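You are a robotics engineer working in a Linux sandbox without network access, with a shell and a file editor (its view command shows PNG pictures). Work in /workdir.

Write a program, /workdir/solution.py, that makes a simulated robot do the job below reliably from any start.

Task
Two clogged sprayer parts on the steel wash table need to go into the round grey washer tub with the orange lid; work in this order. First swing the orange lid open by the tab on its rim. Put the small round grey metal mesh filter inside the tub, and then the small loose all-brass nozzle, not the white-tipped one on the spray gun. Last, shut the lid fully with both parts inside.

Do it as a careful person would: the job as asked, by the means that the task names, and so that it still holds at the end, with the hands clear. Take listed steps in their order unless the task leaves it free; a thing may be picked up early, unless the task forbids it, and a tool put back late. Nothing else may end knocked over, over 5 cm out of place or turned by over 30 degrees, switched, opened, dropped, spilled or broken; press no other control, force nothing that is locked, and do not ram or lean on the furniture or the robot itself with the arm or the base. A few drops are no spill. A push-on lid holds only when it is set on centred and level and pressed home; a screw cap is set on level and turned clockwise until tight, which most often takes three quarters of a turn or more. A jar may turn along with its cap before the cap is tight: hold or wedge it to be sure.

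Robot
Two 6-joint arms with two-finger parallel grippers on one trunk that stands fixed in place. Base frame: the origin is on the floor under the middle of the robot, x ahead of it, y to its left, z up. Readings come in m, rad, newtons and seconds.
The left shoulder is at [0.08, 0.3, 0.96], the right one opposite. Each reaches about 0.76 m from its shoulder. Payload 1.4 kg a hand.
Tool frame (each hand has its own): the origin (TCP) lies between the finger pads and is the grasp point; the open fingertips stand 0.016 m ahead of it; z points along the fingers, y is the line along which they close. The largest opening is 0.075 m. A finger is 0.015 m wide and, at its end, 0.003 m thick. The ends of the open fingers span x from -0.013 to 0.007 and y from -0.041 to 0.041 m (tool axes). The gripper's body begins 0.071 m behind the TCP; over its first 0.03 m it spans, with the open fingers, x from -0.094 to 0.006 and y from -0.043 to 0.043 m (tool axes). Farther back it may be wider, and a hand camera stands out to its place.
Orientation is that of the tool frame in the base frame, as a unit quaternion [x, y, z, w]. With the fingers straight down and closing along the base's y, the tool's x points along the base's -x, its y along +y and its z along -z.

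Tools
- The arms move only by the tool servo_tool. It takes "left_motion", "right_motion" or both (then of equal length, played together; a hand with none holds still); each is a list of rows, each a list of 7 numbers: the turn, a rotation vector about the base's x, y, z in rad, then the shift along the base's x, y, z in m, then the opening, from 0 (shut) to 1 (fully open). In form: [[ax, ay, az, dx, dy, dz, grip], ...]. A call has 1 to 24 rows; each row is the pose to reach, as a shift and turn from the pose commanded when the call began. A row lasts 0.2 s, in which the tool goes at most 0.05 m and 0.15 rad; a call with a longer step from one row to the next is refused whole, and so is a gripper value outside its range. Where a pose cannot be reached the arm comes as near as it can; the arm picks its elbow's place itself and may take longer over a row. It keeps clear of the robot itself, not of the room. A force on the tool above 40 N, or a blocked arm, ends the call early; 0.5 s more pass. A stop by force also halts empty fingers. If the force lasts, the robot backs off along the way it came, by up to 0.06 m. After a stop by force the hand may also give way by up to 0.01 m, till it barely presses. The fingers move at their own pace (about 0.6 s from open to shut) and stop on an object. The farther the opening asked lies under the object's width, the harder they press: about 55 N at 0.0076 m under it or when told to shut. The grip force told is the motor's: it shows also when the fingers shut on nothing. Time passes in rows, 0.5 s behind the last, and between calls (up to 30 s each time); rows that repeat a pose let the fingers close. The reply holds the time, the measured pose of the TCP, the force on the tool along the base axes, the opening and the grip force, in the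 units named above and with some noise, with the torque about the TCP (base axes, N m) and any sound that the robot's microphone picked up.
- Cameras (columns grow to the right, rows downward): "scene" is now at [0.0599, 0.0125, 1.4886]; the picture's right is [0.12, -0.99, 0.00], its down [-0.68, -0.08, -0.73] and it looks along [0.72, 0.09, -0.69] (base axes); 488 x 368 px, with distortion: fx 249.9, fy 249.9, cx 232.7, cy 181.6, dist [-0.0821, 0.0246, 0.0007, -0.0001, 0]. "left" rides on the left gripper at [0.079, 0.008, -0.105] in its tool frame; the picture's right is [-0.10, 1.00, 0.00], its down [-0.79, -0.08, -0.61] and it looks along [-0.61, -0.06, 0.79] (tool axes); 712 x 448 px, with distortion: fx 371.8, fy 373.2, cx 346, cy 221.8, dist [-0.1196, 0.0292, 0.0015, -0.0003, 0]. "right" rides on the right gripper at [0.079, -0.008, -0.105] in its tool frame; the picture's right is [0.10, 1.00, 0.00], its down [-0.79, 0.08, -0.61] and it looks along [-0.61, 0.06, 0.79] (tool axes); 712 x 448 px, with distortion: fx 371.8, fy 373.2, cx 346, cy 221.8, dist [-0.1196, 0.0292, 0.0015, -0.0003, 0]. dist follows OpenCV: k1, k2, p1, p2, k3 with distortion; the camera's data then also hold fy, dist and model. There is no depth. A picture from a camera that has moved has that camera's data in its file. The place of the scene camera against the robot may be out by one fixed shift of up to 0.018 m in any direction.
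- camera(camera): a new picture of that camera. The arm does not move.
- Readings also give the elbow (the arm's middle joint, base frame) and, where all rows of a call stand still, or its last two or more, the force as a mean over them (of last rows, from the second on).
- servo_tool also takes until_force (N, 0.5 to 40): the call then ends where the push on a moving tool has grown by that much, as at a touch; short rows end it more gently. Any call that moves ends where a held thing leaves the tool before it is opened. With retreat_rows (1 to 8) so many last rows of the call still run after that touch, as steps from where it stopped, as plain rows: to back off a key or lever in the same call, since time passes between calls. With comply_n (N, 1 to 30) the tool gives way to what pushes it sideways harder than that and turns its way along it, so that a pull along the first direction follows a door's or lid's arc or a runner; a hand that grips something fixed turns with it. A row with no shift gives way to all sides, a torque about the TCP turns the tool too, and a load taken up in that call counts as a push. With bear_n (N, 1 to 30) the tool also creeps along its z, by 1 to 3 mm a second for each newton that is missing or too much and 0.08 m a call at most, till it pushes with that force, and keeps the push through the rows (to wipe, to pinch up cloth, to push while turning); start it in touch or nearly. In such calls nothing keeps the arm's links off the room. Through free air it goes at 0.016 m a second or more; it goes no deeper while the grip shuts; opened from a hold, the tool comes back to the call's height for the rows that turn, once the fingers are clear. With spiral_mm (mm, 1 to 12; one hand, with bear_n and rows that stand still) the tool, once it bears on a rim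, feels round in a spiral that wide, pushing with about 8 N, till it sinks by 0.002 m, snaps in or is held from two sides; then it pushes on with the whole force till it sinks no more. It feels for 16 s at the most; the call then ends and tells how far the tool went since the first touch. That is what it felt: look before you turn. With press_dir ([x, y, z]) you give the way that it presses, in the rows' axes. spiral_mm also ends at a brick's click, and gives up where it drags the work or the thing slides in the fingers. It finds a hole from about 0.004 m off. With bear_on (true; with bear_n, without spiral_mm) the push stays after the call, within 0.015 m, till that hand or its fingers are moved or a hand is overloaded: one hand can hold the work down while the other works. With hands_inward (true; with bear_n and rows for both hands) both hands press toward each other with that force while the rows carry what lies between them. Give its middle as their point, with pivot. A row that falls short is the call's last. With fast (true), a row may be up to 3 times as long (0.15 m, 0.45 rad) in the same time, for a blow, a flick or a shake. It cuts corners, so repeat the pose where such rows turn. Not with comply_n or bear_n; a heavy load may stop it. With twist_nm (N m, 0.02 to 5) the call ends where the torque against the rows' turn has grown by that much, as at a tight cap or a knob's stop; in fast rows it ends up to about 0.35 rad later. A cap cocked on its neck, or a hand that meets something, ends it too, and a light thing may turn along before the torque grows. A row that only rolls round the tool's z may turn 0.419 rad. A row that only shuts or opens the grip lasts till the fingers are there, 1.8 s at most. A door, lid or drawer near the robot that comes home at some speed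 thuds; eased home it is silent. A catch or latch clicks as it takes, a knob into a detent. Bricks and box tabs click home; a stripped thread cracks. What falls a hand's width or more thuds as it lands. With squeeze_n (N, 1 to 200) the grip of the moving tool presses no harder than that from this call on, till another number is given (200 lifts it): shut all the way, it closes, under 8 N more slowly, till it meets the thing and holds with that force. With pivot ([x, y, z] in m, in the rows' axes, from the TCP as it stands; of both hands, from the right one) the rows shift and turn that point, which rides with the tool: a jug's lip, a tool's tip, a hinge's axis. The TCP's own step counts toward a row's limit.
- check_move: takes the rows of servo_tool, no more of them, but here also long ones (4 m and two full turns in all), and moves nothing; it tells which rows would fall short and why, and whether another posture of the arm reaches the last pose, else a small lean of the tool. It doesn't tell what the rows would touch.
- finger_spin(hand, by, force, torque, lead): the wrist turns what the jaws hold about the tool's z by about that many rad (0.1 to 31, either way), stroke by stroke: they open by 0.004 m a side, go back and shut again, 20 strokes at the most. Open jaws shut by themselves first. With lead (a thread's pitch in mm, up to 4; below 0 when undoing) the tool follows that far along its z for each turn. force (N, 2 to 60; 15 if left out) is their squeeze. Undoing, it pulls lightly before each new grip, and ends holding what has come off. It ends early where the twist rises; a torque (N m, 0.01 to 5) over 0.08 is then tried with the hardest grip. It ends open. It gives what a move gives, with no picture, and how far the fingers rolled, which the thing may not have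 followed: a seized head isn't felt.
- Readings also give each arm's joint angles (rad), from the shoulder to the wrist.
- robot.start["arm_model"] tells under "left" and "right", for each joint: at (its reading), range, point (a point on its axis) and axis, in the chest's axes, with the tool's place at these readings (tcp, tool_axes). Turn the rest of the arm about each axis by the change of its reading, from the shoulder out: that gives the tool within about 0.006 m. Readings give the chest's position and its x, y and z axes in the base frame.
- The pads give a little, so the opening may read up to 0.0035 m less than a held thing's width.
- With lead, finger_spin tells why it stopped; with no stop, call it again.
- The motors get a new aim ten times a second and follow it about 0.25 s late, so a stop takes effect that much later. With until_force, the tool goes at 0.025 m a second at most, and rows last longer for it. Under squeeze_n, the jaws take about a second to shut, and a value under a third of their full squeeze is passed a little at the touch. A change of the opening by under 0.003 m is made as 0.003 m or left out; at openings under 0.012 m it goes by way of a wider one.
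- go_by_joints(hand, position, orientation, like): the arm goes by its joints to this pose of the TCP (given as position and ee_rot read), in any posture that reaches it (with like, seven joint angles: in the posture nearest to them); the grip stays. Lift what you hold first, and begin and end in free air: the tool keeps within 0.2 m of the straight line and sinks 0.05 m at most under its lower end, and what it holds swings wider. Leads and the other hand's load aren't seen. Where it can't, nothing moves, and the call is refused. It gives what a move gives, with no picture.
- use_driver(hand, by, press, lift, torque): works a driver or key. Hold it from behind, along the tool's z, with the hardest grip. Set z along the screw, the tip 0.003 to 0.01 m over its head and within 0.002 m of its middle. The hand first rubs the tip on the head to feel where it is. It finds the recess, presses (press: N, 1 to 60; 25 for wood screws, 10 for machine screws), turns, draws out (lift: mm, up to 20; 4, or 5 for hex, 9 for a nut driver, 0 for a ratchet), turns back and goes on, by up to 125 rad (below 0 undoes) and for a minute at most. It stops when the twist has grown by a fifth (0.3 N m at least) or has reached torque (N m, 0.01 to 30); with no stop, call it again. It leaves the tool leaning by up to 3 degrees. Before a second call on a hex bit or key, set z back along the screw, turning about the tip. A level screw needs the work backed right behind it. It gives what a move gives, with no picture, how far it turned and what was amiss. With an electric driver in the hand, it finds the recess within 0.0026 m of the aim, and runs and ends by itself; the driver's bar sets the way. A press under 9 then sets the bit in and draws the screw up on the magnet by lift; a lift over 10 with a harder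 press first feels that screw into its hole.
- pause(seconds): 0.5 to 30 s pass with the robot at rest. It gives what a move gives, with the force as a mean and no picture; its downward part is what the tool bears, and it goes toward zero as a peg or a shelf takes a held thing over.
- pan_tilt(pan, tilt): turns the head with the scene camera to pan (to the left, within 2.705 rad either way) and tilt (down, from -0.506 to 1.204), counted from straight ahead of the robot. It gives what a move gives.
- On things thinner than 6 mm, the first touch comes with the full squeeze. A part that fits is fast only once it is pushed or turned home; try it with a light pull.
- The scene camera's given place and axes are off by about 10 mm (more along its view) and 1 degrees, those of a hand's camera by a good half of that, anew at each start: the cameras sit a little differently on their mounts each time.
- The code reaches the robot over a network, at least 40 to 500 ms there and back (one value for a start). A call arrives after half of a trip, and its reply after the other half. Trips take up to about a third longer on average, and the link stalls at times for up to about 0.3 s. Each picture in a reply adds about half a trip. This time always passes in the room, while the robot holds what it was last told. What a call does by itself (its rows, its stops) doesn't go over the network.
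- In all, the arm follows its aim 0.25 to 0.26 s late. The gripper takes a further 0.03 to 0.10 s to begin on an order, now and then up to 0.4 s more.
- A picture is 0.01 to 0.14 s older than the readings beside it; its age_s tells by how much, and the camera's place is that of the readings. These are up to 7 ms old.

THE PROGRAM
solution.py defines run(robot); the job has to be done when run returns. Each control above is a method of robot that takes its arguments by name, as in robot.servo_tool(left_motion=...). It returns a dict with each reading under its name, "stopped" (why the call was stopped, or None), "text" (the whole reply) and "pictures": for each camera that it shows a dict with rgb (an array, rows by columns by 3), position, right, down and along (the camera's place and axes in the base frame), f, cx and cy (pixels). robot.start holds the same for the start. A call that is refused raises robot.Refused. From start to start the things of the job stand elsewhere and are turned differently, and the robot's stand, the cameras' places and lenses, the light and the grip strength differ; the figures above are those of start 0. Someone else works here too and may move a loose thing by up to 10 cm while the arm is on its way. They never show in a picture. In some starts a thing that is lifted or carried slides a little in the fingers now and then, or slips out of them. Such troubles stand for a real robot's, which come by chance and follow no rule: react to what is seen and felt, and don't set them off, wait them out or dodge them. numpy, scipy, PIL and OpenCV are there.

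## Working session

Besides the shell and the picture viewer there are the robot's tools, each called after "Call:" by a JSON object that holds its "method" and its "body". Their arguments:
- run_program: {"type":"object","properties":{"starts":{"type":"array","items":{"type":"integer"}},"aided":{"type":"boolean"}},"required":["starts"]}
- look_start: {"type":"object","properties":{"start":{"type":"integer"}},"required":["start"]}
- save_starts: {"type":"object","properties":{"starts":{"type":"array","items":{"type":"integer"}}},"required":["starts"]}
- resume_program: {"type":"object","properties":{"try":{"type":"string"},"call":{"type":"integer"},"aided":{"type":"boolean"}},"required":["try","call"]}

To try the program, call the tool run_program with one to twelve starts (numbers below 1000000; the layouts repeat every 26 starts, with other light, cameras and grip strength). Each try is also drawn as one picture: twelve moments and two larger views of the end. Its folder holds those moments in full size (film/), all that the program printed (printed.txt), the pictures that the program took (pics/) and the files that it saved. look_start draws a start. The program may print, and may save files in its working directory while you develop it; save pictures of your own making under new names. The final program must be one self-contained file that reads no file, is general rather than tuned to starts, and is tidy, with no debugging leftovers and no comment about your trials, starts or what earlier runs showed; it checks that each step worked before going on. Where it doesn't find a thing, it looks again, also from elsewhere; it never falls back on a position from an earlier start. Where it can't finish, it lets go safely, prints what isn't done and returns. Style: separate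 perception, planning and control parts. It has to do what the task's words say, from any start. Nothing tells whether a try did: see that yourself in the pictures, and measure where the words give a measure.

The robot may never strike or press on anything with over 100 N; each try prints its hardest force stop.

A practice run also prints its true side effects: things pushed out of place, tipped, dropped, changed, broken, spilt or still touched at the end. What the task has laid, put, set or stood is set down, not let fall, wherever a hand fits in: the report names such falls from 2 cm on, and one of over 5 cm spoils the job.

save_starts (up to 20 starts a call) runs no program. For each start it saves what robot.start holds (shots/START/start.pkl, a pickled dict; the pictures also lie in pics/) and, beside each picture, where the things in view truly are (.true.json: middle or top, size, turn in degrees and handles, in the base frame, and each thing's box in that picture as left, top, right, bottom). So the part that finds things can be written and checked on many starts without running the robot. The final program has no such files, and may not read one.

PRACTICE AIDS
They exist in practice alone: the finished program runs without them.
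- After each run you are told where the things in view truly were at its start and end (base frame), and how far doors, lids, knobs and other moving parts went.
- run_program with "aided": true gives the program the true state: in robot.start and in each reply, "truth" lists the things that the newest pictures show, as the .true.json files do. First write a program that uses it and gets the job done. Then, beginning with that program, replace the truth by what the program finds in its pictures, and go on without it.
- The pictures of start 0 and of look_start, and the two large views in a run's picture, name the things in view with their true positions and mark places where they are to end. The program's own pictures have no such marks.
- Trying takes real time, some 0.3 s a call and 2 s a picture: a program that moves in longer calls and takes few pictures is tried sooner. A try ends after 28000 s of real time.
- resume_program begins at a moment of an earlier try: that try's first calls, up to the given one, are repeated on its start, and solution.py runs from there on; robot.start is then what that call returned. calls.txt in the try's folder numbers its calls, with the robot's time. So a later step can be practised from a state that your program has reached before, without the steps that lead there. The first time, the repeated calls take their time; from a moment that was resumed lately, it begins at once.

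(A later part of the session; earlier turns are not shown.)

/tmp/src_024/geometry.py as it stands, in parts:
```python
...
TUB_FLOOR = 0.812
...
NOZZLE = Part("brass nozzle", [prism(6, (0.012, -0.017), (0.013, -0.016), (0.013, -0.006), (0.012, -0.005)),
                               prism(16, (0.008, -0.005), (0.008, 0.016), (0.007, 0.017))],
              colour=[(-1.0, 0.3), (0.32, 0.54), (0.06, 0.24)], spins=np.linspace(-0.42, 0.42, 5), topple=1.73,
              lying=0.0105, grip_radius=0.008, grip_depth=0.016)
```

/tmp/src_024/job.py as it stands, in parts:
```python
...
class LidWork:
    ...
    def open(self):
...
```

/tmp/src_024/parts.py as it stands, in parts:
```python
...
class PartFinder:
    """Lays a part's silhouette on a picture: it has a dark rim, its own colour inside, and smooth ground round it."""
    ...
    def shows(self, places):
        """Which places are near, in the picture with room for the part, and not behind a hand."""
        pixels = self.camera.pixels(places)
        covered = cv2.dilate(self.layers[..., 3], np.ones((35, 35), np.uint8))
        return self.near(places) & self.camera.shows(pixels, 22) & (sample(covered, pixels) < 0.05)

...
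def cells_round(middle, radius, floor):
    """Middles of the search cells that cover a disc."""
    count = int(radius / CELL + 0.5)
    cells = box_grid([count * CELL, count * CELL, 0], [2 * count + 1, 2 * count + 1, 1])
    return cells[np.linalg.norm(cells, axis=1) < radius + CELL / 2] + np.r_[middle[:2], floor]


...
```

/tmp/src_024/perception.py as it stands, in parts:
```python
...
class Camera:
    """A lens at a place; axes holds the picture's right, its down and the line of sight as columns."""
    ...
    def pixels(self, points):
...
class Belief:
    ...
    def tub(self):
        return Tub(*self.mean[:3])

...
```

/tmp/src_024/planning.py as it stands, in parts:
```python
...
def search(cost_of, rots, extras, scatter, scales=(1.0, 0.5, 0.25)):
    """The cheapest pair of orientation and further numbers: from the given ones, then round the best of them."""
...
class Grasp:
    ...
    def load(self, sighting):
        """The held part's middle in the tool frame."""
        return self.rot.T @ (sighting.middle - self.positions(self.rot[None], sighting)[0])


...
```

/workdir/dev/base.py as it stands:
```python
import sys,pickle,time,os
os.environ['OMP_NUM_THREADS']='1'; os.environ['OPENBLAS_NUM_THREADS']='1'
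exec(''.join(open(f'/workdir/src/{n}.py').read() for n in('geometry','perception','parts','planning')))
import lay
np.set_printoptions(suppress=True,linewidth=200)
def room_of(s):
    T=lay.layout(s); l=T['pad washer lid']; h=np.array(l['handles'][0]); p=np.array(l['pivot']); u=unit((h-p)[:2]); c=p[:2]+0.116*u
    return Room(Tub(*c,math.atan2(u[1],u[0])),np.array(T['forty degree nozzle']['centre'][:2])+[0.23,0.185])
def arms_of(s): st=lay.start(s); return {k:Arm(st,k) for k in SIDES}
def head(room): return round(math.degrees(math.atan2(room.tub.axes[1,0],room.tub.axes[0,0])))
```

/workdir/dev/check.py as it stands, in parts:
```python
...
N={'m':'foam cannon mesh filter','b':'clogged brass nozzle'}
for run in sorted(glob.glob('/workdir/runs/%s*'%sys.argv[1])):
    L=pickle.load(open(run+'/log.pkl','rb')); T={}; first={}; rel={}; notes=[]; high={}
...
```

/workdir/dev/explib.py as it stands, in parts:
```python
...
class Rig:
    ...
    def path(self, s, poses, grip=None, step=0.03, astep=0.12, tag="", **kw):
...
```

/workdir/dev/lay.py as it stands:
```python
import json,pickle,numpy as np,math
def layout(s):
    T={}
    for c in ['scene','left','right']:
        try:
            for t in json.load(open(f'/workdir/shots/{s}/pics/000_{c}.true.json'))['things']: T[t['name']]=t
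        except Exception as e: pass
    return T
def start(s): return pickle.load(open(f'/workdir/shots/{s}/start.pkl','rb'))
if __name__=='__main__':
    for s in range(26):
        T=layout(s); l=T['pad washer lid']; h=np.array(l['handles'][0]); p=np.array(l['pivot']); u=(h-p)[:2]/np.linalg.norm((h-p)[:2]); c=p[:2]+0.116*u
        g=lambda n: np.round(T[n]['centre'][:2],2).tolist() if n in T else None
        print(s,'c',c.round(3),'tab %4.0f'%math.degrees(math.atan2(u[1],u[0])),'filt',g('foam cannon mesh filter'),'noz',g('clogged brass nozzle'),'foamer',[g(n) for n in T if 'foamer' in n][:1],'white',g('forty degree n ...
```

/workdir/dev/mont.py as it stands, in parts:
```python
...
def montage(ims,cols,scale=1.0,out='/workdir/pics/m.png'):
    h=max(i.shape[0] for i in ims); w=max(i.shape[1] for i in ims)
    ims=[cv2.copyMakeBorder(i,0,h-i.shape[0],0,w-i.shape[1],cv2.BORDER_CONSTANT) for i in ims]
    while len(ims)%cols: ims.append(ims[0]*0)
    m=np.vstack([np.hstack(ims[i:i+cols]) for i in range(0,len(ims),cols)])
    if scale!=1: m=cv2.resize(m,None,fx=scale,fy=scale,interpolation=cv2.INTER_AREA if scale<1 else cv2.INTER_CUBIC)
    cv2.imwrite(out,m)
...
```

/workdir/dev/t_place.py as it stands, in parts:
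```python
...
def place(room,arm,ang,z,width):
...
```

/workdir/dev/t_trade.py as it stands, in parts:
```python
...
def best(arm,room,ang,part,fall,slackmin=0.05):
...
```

Call:
{"method": "run_program", "body": {"starts": [43,44,45,46,47,48]}}

```text
start 43: the program ran to its end; ended at 320 s after 187 calls; force stops 0; side effects: none; picture: runs/024_start43/film.png
truly, at the start (base frame, m): pad washer lid middle [0.596, -0.068, 0.917], turned to -0.0 degrees (shut 0.0, open 95.0); foam cannon mesh filter middle [0.457, -0.309, 0.808], turned -71.0 degrees; pad washer middle [0.603, -0.066, 0.855], turned -78.0 degrees; air blow gun middle [0.6, 0.352, 0.812], turned 61.0 degrees; wash sponge middle [0.5, -0.43, 0.817]; air blow gun trigger middle [0.562, 0.345, 0.812], turned to -0.0 degrees (shut 0.0, open 18.0); forty degree nozzle middle [0.64, -0.235, 0.816], turned 90.0 degrees; pad washer crank middle [0.609, -0.103, 0.945], turned to -0.0 degrees (shut 0.0, open 360.0); spray gun trigger middle [0.584, -0.568, 0.816], turned to -0.0 degrees (shut 0.0, open 18.0); spray gun middle [0.577, -0.445, 0.816], turned 86.0 degrees
truly, at the end (base frame, m): pad washer lid middle [0.593, -0.06, 0.917], turned to -0.0 degrees (shut 0.0, open 95.0); pad washer middle [0.601, -0.059, 0.855], turned -82.0 degrees; wash sponge middle [0.5, -0.43, 0.817]; air blow gun middle [0.6, 0.352, 0.812], turned 61.0 degrees; air blow gun trigger middle [0.562, 0.345, 0.812], turned to -0.0 degrees (shut 0.0, open 18.0); spray gun trigger middle [0.584, -0.568, 0.816], turned to -0.0 degrees (shut 0.0, open 18.0); pad washer crank middle [0.604, -0.096, 0.945], turned to -0.1 degrees (shut 0.0, open 360.0); spray gun middle [0.577, -0.445, 0.816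], turned 86.0 degrees; forty degree nozzle middle [0.64, -0.235, 0.816], turned 90.0 degrees
truly, parts that move: pad washer lid turns from 0 (shut) to 95 (open) degrees: -0 at the start, -0 to 88.1 on the way, -0 at the end; air blow gun trigger turns from 0 (shut) to 18 (open) degrees: -0 at the start, -0 to -0 on the way, -0 at the end; pad washer crank turns from 0 (shut) to 360 (open) degrees: -0 at the start, -1.3 to 0.2 on the way, -0.1 at the end; spray gun trigger turns from 0 (shut) to 18 (open) degrees: -0 at the start, -0 to -0 on the way, -0 at the end; foamer vent button slides from 0 (shut) to 3 (open) mm: -0 at the start, -0 to -0 on the way, -0 at the end; foamer pump slides from 0 (shut) to 55 (open) mm: -0 at the start, -0 to -0 on the way, -0 at the end; foamer thumb trigger slides from 0 (shut) to 3 (open) mm: -0 at the start, -0 to -0 on the way, -0 at the end; sprung scrubbing wheel slides from 0 (shut) to 24 (open) mm: -0 at the start, -0 to 16.9 on the way, 16.9 at the end
Done: both parts are in the tub and the lid is shut.

start 44: the program ran to its end; ended at 280 s after 175 calls; force stops 0; side effects: none; picture: runs/024_start44/film.png
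truly, at the start (base frame, m): pad washer lid middle [0.513, -0.075, 0.917], turned to -0.0 degrees (shut 0.0, open 95.0); foam cannon mesh filter middle [0.503, -0.266, 0.808], turned 68.0 degrees; pad washer middle [0.52, -0.075, 0.855], turned -90.0 degrees; clogged brass nozzle middle [0.471, 0.094, 0.817], turned -68.0 degrees; air blow gun middle [0.55, 0.302, 0.812], turned 61.0 degrees; air blow gun trigger middle [0.512, 0.295, 0.812], turned to -0.0 degrees (shut 0.0, open 18.0); wash sponge middle [0.45, -0.48, 0.817]; forty degree nozzle middle [0.59, -0.285, 0.816], turned 90.0 degrees; pad washer crank middle [0.518, -0.112, 0.945], turned to -0.0 degrees (shut 0.0, open 360.0); spray gun middle [0.527, -0.495, 0.816], turned 86.0 degrees; microfiber towel middle [0.825, 0.24, 0.803], its own corners [[0.911, 0.153, 0.801], [0.912, 0.16, 0.803], [0.907, 0.159, 0.804], [0.903, 0.157, 0.806]], 27% lying open
truly, at the end (base frame, m): pad washer lid middle [0.513, -0.075, 0.917], turned to 0.0 degrees (shut 0.0, open 95.0); pad washer middle [0.521, -0.075, 0.855], turned -90.0 degrees; clogged brass nozzle middle [0.498, -0.122, 0.829], turned 7.0 degrees; wash sponge middle [0.45, -0.48, 0.817]; air blow gun trigger middle [0.512, 0.295, 0.812], turned to -0.0 degrees (shut 0.0, open 18.0); air blow gun middle [0.55, 0.302, 0.812], turned 61.0 degrees; pad washer crank middle [0.518, -0.112, 0.945], turned to 0.3 degrees (shut 0.0, open 360.0); forty degree nozzle middle [0.59, -0.285, 0.816], turned 90.0 degrees; spray gun trigger middle [0.534, -0.618, 0.816], turned to -0.0 degrees (shut 0.0, open 18.0); spray gun middle [0.527, -0.495, 0.816], turned 86.0 degrees; sprung scrubbing wheel middle [0.518, -0.075, 0.856], slid to 0.0169 (shut 0.0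, open 0.024)
truly, parts that move: pad washer lid turns from 0 (shut) to 95 (open) degrees: -0 at the start, -0 to 87.8 on the way, 0 at the end; air blow gun trigger turns from 0 (shut) to 18 (open) degrees: -0 at the start, -0 to -0 on the way, -0 at the end; pad washer crank turns from 0 (shut) to 360 (open) degrees: -0 at the start, -0.3 to 0.3 on the way, 0.3 at the end; spray gun trigger turns from 0 (shut) to 18 (open) degrees: -0 at the start, -0 to -0 on the way, -0 at the end; foamer vent button slides from 0 (shut) to 3 (open) mm: -0 at the start, -0 to -0 on the way, -0 at the end; foamer pump slides from 0 (shut) to 55 (open) mm: -0 at the start, -0 to -0 on the way, -0 at the end; foamer thumb trigger slides from 0 (shut) to 3 (open) mm: -0 at the start, -0 to -0 on the way, -0 at the end; sprung scrubbing wheel slides from 0 (shut) to 24 (open) mm: -0 at the start, -0 to 16.9 on the way, 16.9 at the end
Done: both parts are in the tub and the lid is shut.

start 45: the program ran to its end; ended at 351 s after 232 calls; force stops 0; side effects: none; picture: runs/024_start45/film.png
truly, at the start (base frame, m): pad washer lid middle [0.586, 0.038, 0.917], turned to -0.0 degrees (shut 0.0, open 95.0); pad washer middle [0.579, 0.038, 0.855], turned 89.0 degrees; clogged brass nozzle middle [0.513, 0.202, 0.817], turned 29.0 degrees; wash sponge middle [0.5, -0.38, 0.817]; air blow gun middle [0.6, 0.402, 0.812], turned 61.0 degrees; forty degree nozzle middle [0.64, -0.185, 0.816], turned 90.0 degrees; pad washer crank middle [0.582, 0.075, 0.945], turned to -0.0 degrees (shut 0.0, open 360.0); spray gun trigger middle [0.584, -0.518, 0.816], turned to -0.0 degrees (shut 0.0, open 18.0); spray gun middle [0.577, -0.395, 0.816], turned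 86.0 degrees
truly, at the end (base frame, m): pad washer lid middle [0.591, 0.033, 0.917], turned to 0.0 degrees (shut 0.0, open 95.0); pad washer middle [0.583, 0.034, 0.855], turned 88.0 degrees; wash sponge middle [0.5, -0.38, 0.817]; air blow gun middle [0.6, 0.402, 0.812], turned 61.0 degrees; air blow gun trigger middle [0.562, 0.395, 0.812], turned to -0.0 degrees (shut 0.0, open 18.0); spray gun trigger middle [0.584, -0.518, 0.816], turned to -0.0 degrees (shut 0.0, open 18.0); spray gun middle [0.577, -0.395, 0.816], turned 86.0 degrees; pad washer crank middle [0.587, 0.07, 0.945], turned to -0.7 degrees (shut 0.0, open 360.0); forty degree nozzle middle [0.64, -0.185, 0.816], turned 90.0 degrees
truly, parts that move: pad washer lid turns from 0 (shut) to 95 (open) degrees: -0 at the start, -0 to 89.9 on the way, 0 at the end; pad washer crank turns from 0 (shut) to 360 (open) degrees: -0 at the start, -1.2 to -0 on the way, -0.7 at the end; spray gun trigger turns from 0 (shut) to 18 (open) degrees: -0 at the start, -0 to -0 on the way, -0 at the end; air blow gun trigger turns from 0 (shut) to 18 (open) degrees: -0 at the start, -0 to -0 on the way, -0 at the end; foamer vent button slides from 0 (shut) to 3 (open) mm: -0 at the start, -0 to -0 on the way, -0 at the end; foamer pump slides from 0 (shut) to 55 (open) mm: -0 at the start, -0 to -0 on the way, -0 at the end; foamer thumb trigger slides from 0 (shut) to 3 (open) mm: -0 at the start, -0 to -0 on the way, -0 at the end; blower trigger slides from 0 (shut) to 3 (open) mm: -0 at the start, -0 to -0 on the way, -0 at the end
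Done: both parts are in the tub and the lid is shut.

start 46: the program ran to its end; ended at 284 s after 157 calls; force stops 0; side effects: none; picture: runs/024_start46/film.png
truly, at the start (base frame, m): pad washer lid middle [0.534, 0.011, 0.917], turned to -0.0 degrees (shut 0.0, open 95.0); foam cannon mesh filter middle [0.461, -0.192, 0.808], turned -21.0 degrees; pad washer middle [0.541, 0.011, 0.855], turned -94.0 degrees; clogged brass nozzle middle [0.408, 0.207, 0.817], turned 99.0 degrees; air blow gun middle [0.55, 0.352, 0.812], turned 61.0 degrees; air blow gun trigger middle [0.512, 0.345, 0.812], turned to -0.0 degrees (shut 0.0, open 18.0); wash sponge middle [0.45, -0.43, 0.817]; forty degree nozzle middle [0.59, -0.235, 0.816], turned 90.0 degrees; spray gun trigger middle [0.534, -0.568, 0.816], turned to -0.0 degrees (shut 0.0, open 18.0); pad washer crank middle [0.536, -0.026, 0.945], turned to -0.0 degrees (shut 0.0, open 360.0); spray gun middle [0.527, -0.445, 0.816], turned 86.0 degrees; microfiber towel middle [0.825, 0.29, 0.803], its own corners [[0.911, 0.203, 0.801], [0.912, 0.21, 0.803], [0.907, 0.209, 0.804], [0.903, 0.207, 0.806]], 27% lying open
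truly, at the end (base frame, m): pad washer lid middle [0.534, 0.011, 0.917], turned to -0.0 degrees (shut 0.0, open 95.0); foam cannon mesh filter middle [0.509, 0.019, 0.82], turned -42.0 degrees; pad washer middle [0.541, 0.011, 0.855], turned -94.0 degrees; clogged brass nozzle middle [0.552, 0.044, 0.823], turned 75.0 degrees; wash sponge middle [0.45, -0.43, 0.817]; air blow gun middle [0.55, 0.352, 0.812], turned 61.0 degrees; air blow gun trigger middle [0.512, 0.345, 0.812], turned to -0.0 degrees (shut 0.0, open 18.0); spray gun trigger middle [0.534, -0.568, 0.816], turned to -0.0 degrees (shut 0.0, open 18.0); forty degree nozzle middle [0.59, -0.235, 0.816], turned 90.0 degrees; spray gun middle [0.527, -0.445, 0.816], turned 86.0 degrees; pad washer crank middle [0.537, -0.026, 0.945], turned to 0.5 degrees (shut 0.0, open 360.0)
truly, parts that move: pad washer lid turns from 0 (shut) to 95 (open) degrees: -0 at the start, -0 to 88 on the way, -0 at the end; air blow gun trigger turns from 0 (shut) to 18 (open) degrees: -0 at the start, -0 to -0 on the way, -0 at the end; spray gun trigger turns from 0 (shut) to 18 (open) degrees: -0 at the start, -0 to -0 on the way, -0 at the end; pad washer crank turns from 0 (shut) to 360 (open) degrees: -0 at the start, -0.3 to 0.5 on the way, 0.5 at the end; foamer vent button slides from 0 (shut) to 3 (open) mm: -0 at the start, -0 to -0 on the way, -0 at the end; foamer pump slides from 0 (shut) to 55 (open) mm: -0 at the start, -0 to -0 on the way, -0 at the end; foamer thumb trigger slides from 0 (shut) to 3 (open) mm: -0 at the start, -0 to -0 on the way, -0 at the end; sprung scrubbing wheel slides from 0 (shut) to 24 (open) mm: -0 at the start, -0 to 5.5 on the way, 5.5 at the end
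Done: both parts are in the tub and the lid is shut.

start 47: the program ran to its end; ended at 356 s after 192 calls; force stops 1, the hardest at 40 N; side effects: none; picture: runs/024_start47/film.png
truly, at the start (base frame, m): pad washer lid middle [0.535, 0.001, 0.917], turned to -0.0 degrees (shut 0.0, open 95.0); foam cannon mesh filter middle [0.386, -0.236, 0.808], turned 159.0 degrees; pad washer middle [0.536, -0.006, 0.855], turned -174.0 degrees; air blow gun middle [0.55, 0.352, 0.812], turned 61.0 degrees; air blow gun trigger middle [0.512, 0.345, 0.812], turned to -0.0 degrees (shut 0.0, open 18.0); wash sponge middle [0.45, -0.43, 0.817]; forty degree nozzle middle [0.59, -0.235, 0.816], turned 90.0 degrees; spray gun trigger middle [0.534, -0.568, 0.816], turned to -0.0 degrees (shut 0.0, open 18.0); spray gun middle [0.527, -0.445, 0.816], turned 86.0 degrees; pad washer crank middle [0.5, -0.008, 0.945], turned to -0.0 degrees (shut 0.0, open 360.0); microfiber towel middle [0.825, 0.29, 0.803], its own corners [[0.911, 0.203, 0.801], [0.912, 0.21, 0.803], [0.907, 0.209, 0.804], [0.903, 0.207, 0.806]], 27% lying open
truly, at the end (base frame, m): pad washer lid middle [0.527, 0.001, 0.917], turned to -0.0 degrees (shut 0.0, open 95.0); foam cannon mesh filter middle [0.515, 0.014, 0.82], turned 141.0 degrees; pad washer middle [0.528, -0.006, 0.855], turned -170.0 degrees; clogged brass nozzle middle [0.575, 0.031, 0.823], turned 20.0 degrees; wash sponge middle [0.45, -0.43, 0.817]; air blow gun middle [0.55, 0.352, 0.812], turned 61.0 degrees; air blow gun trigger middle [0.512, 0.345, 0.812], turned to -0.0 degrees (shut 0.0, open 18.0); spray gun trigger middle [0.534, -0.568, 0.816], turned to -0.0 degrees (shut 0.0, open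 18.0); spray gun middle [0.527, -0.445, 0.816], turned 86.0 degrees; forty degree nozzle middle [0.59, -0.235, 0.816], turned 90.0 degrees; pad washer crank middle [0.491, -0.011, 0.945], turned to 0.3 degrees (shut 0.0, open 360.0)
truly, parts that move: pad washer lid turns from 0 (shut) to 95 (open) degrees: -0 at the start, -0 to 89.6 on the way, -0 at the end; air blow gun trigger turns from 0 (shut) to 18 (open) degrees: -0 at the start, -0 to -0 on the way, -0 at the end; spray gun trigger turns from 0 (shut) to 18 (open) degrees: -0 at the start, -0 to -0 on the way, -0 at the end; pad washer crank turns from 0 (shut) to 360 (open) degrees: -0 at the start, -0.6 to 0.6 on the way, 0.3 at the end; foamer vent button slides from 0 (shut) to 3 (open) mm: -0 at the start, -0 to -0 on the way, -0 at the end; foamer pump slides from 0 (shut) to 55 (open) mm: -0 at the start, -0 to -0 on the way, -0 at the end; foamer thumb trigger slides from 0 (shut) to 3 (open) mm: -0 at the start, -0 to -0 on the way, -0 at the end; sprung scrubbing wheel slides from 0 (shut) to 24 (open) mm: -0 at the start, -0 to 5.5 on the way, 5.5 at the end
Done: both parts are in the tub and the lid is shut.

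start 48: the program ran to its end; ended at 256 s after 156 calls; force stops 0; side effects: none; picture: runs/024_start48/film.png
truly, at the start (base frame, m): pad washer lid middle [0.529, 0.041, 0.917], turned to -0.0 degrees (shut 0.0, open 95.0); foam cannon mesh filter middle [0.335, -0.158, 0.808], turned -20.0 degrees; pad washer middle [0.53, 0.034, 0.855], turned -172.0 degrees; clogged brass nozzle middle [0.496, 0.219, 0.817], turned -48.0 degrees; wash sponge middle [0.4, -0.38, 0.817]; air blow gun middle [0.5, 0.402, 0.812], turned 61.0 degrees; air blow gun trigger middle [0.462, 0.395, 0.812], turned to -0.0 degrees (shut 0.0, open 18.0); forty degree nozzle middle [0.54, -0.185, 0.816], turned 90.0 degrees; spray gun trigger middle [0.484, -0.518, 0.816], turned to -0.0 degrees (shut 0.0, open 18.0); spray gun middle [0.477, -0.395, 0.816], turned 86.0 degrees; pad washer crank middle [0.494, 0.031, 0.945], turned to -0.0 degrees (shut 0.0, open 360.0); microfiber towel middle [0.775, 0.34, 0.803], its own corners [[0.861, 0.253, 0.801], [0.862, 0.26, 0.803], [0.857, 0.259, 0.804], [0.853, 0.257, 0.806]], 27% lying open; cordless blower middle [0.8, -0.445, 0.886], turned 90.0 degrees
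truly, at the end (base frame, m): pad washer lid middle [0.529, 0.041, 0.917], turned to 0.0 degrees (shut 0.0, open 95.0); foam cannon mesh filter middle [0.531, 0.062, 0.82], turned -2.0 degrees; pad washer middle [0.53, 0.033, 0.855], turned -172.0 degrees; clogged brass nozzle middle [0.51, 0.008, 0.829], turned -45.0 degrees; wash sponge middle [0.4, -0.38, 0.817]; air blow gun middle [0.5, 0.402, 0.812], turned 61.0 degrees; air blow gun trigger middle [0.462, 0.395, 0.812], turned to -0.0 degrees (shut 0.0, open 18.0); spray gun trigger middle [0.484, -0.518, 0.816], turned to -0.0 degrees (shut 0.0, open 18.0); spray gun middle [0.477, -0.395, 0.816], turned 86.0 degrees; forty degree nozzle middle [0.54, -0.185, 0.816], turned 90.0 degrees; pad washer crank middle [0.494, 0.03, 0.945], turned to 0.8 degrees (shut 0.0, open 360.0); blower trigger middle [0.8, -0.445, 0.971], slid to -0.0 (shut 0.0, open 0.003); fifteen degree nozzle middle [0.855, -0.38, 1.075], turned 90.0 degrees; twenty-five degree nozzle middle [0.855, -0.45, 1.075], turned 90.0 degrees
truly, parts that move: pad washer lid turns from 0 (shut) to 95 (open) degrees: -0 at the start, -0 to 90.3 on the way, 0 at the end; air blow gun trigger turns from 0 (shut) to 18 (open) degrees: -0 at the start, -0 to -0 on the way, -0 at the end; spray gun trigger turns from 0 (shut) to 18 (open) degrees: -0 at the start, -0 to -0 on the way, -0 at the end; pad washer crank turns from 0 (shut) to 360 (open) degrees: -0 at the start, -0 to 1 on the way, 0.8 at the end; blower trigger slides from 0 (shut) to 3 (open) mm: -0 at the start, -0 to -0 on the way, -0 at the end; foamer vent button slides from 0 (shut) to 3 (open) mm: -0 at the start, -0 to -0 on the way, -0 at the end; foamer pump slides from 0 (shut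) to 55 (open) mm: -0 at the start, -0 to -0 on the way, -0 at the end; foamer thumb trigger slides from 0 (shut) to 3 (open) mm: -0 at the start, -0 to -0 on the way, -0 at the end
Done: both parts are in the tub and the lid is shut.
```

```bash
cd /workdir && ls runs/024_start43 runs/024_start43/pics | tr '\n' ' ' | cut -c1-1500; echo; tail -42 runs/024_start43/calls.txt | cut -c1-110 | head -22; cat dev/shots.py dev/mont.py
```

```text
runs/024_start43: calls.txt film film.png pics printed.txt solution.py  runs/024_start43/pics: 000_left.json 000_left.png 000_right.json 000_right.png 000_scene.json 000_scene.png 002_left.json 002_left.png 005_right.json 005_right.png 007_scene.json 007_scene.png 009_left.json 009_left.png 013_left.json 013_left.png 017_right.json 017_right.png 021_right.json 021_right.png 026_left.json 026_left.png 032_left.json 032_left.png 042_scene.json 042_scene.png 043_left.json 043_left.png 051_scene.json 051_scene.png 052_left.json 052_left.png 060_scene.json 060_scene.png 061_left.json 061_left.png 068_left.json 068_left.png 073_left.json 073_left.png 091_left.json 091_left.png 094_scene.json 094_scene.png 095_scene.json 095_scene.png 098_left.json 098_left.png 103_right.json 103_right.png 107_right.json 107_right.png 112_right.json 112_right.png 122_right.json 122_right.png 123_scene.json 123_scene.png 135_right.json 135_right.png 139_right.json 139_right.png 141_scene.json 141_scene.png 144_left.json 144_left.png 148_left.json 148_left.png 156_left.json 156_left.png 168_left.json 168_left.png 169_scene.json 169_scene.png 182_left.json 182_left.png 186_left.json 186_left.png 192_left.json 192_left.png 193_scene.json 193_scene.png 215_left.json 215_left.png 217_scene.json 217_scene.png 

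146 243.4 s servo_tool
147 245.0 s servo_tool
148 246.4 s servo_tool
149 247.8 s servo_tool
150 249.0 s servo_tool
151 250.0 s servo_tool
152 251.0 s servo_tool
153 253.8 s servo_tool
154 255.2 s servo_tool
155 255.5 s camera
156 260.1 s servo_tool
157 261.1 s servo_tool
158 264.9 s servo_tool
159 265.2 s camera
160 266.5 s servo_tool
161 267.5 s servo_tool
162 268.5 s servo_tool
163 271.1 s servo_tool
164 271.4 s camera
165 272.0 s camera
166 273.1 s servo_tool
167 274.1 s servo_tool
"""shots run:n:n ... -> montage of the pictures taken at those calls"""
import sys,pickle,cv2; sys.path.insert(0,'/workdir/dev')
from mont import montage
ims=[]; args=sys.argv[1:]; cols,scale=3,0.7
if args[0][0]=='-': cols,scale=args.pop(0)[1:].split(','); cols=int(cols); scale=float(scale)
for a in args:
    run,*idx=a.split(':'); L=pickle.load(open(f'/workdir/runs/{run}/log.pkl','rb'))
    for n in idx:
        e=next(e for e in L if e.get('n')==int(n))
        for k,p in e['reply']['pictures'].items():
            im=p['rgb'][...,::-1].copy(); cv2.putText(im,f'{run[:3]}/{run.split("start")[1]} {n} {k}',(5,20),0,0.6,(0,255,255),2); ims.append(im)
montage(ims,cols,scale)
import sys,cv2,numpy as np
def montage(ims,cols,scale=1.0,out='/workdir/pics/m.png'):
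    h=max(i.shape[0] for i in ims); w=max(i.shape[1] for i in ims)
    ims=[cv2.copyMakeBorder(i,0,h-i.shape[0],0,w-i.shape[1],cv2.BORDER_CONSTANT) for i in ims]
    while len(ims)%cols: ims.append(ims[0]*0)
    m=np.vstack([np.hstack(ims[i:i+cols]) for i in range(0,len(ims),cols)])
    if scale!=1: m=cv2.resize(m,None,fx=scale,fy=scale,interpolation=cv2.INTER_AREA if scale<1 else cv2.INTER_CUBIC)
    cv2.imwrite(out,m)
if __name__=='__main__':
    cols=int(sys.argv[1]); scale=float(sys.argv[2]); ims=[]
    for f in sys.argv[3:]:
        i=cv2.imread(f); cv2.putText(i,f.split('/')[-1][:-4],(5,20),0,0.6,(0,255,255),2); ims.append(i)
    montage(ims,cols,scale)
```

```bash
cd /workdir && cat > dev/intub.py <<'E'
"""intub RUNPREFIX: for each try, the last hand picture that looks into the open tub and shows brass"""
import sys,glob,json; sys.path.insert(0,'/workdir/dev')
from base import *
from mont import montage
ims=[]
for run in sorted(sum((glob.glob('/workdir/runs/%s*'%a) for a in sys.argv[1:]),[])):
    s=int(run.split('start')[1]); tub=room_of(s%26).tub; best=(0,None,None)
    for f in sorted(glob.glob(run+'/pics/*.png'))[::-1]:
        if 'scene' in f: continue
        P=json.load(open(f[:-3]+'json')); P['rgb']=cv2.imread(f)[...,::-1]; cam=Camera(P)
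        if np.linalg.norm((cam.place-tub.middle)[:2])>0.17 or cam.place[2]<0.95: continue
        px=cam.pixels(tub.middle+[0,0,0.82])
        if not cam.shows(px,-60): continue
        S=PartFinder(cam,NOZZLE,np.zeros((0,4)),0.55).search(cells_round(tub.middle,0.1,TUB_FLOOR),NOZZLE.stances[:1]+NOZZLE.stances[1::2],lambda p,e:np.zeros(1,bool),1)
        if S and S[0].score>best[0]: best=(S[0].score,f,px)
        if best[0]>0.5: break
    if best[1]:
        im=cv2.imread(best[1]); im=(255*(im/255)**0.7).astype(np.uint8); cv2.putText(im,'%d %s'%(s,best[1].split('/')[-1][:-4]),(5,30),0,1.0,(0,255,255),2); ims.append(im)
    else: print('none',run)
montage(ims,3 if len(ims)<10 else 4,0.62 if len(ims)<10 else 0.52)
E
python3 dev/intub.py 024
```

```text
(no output)
```

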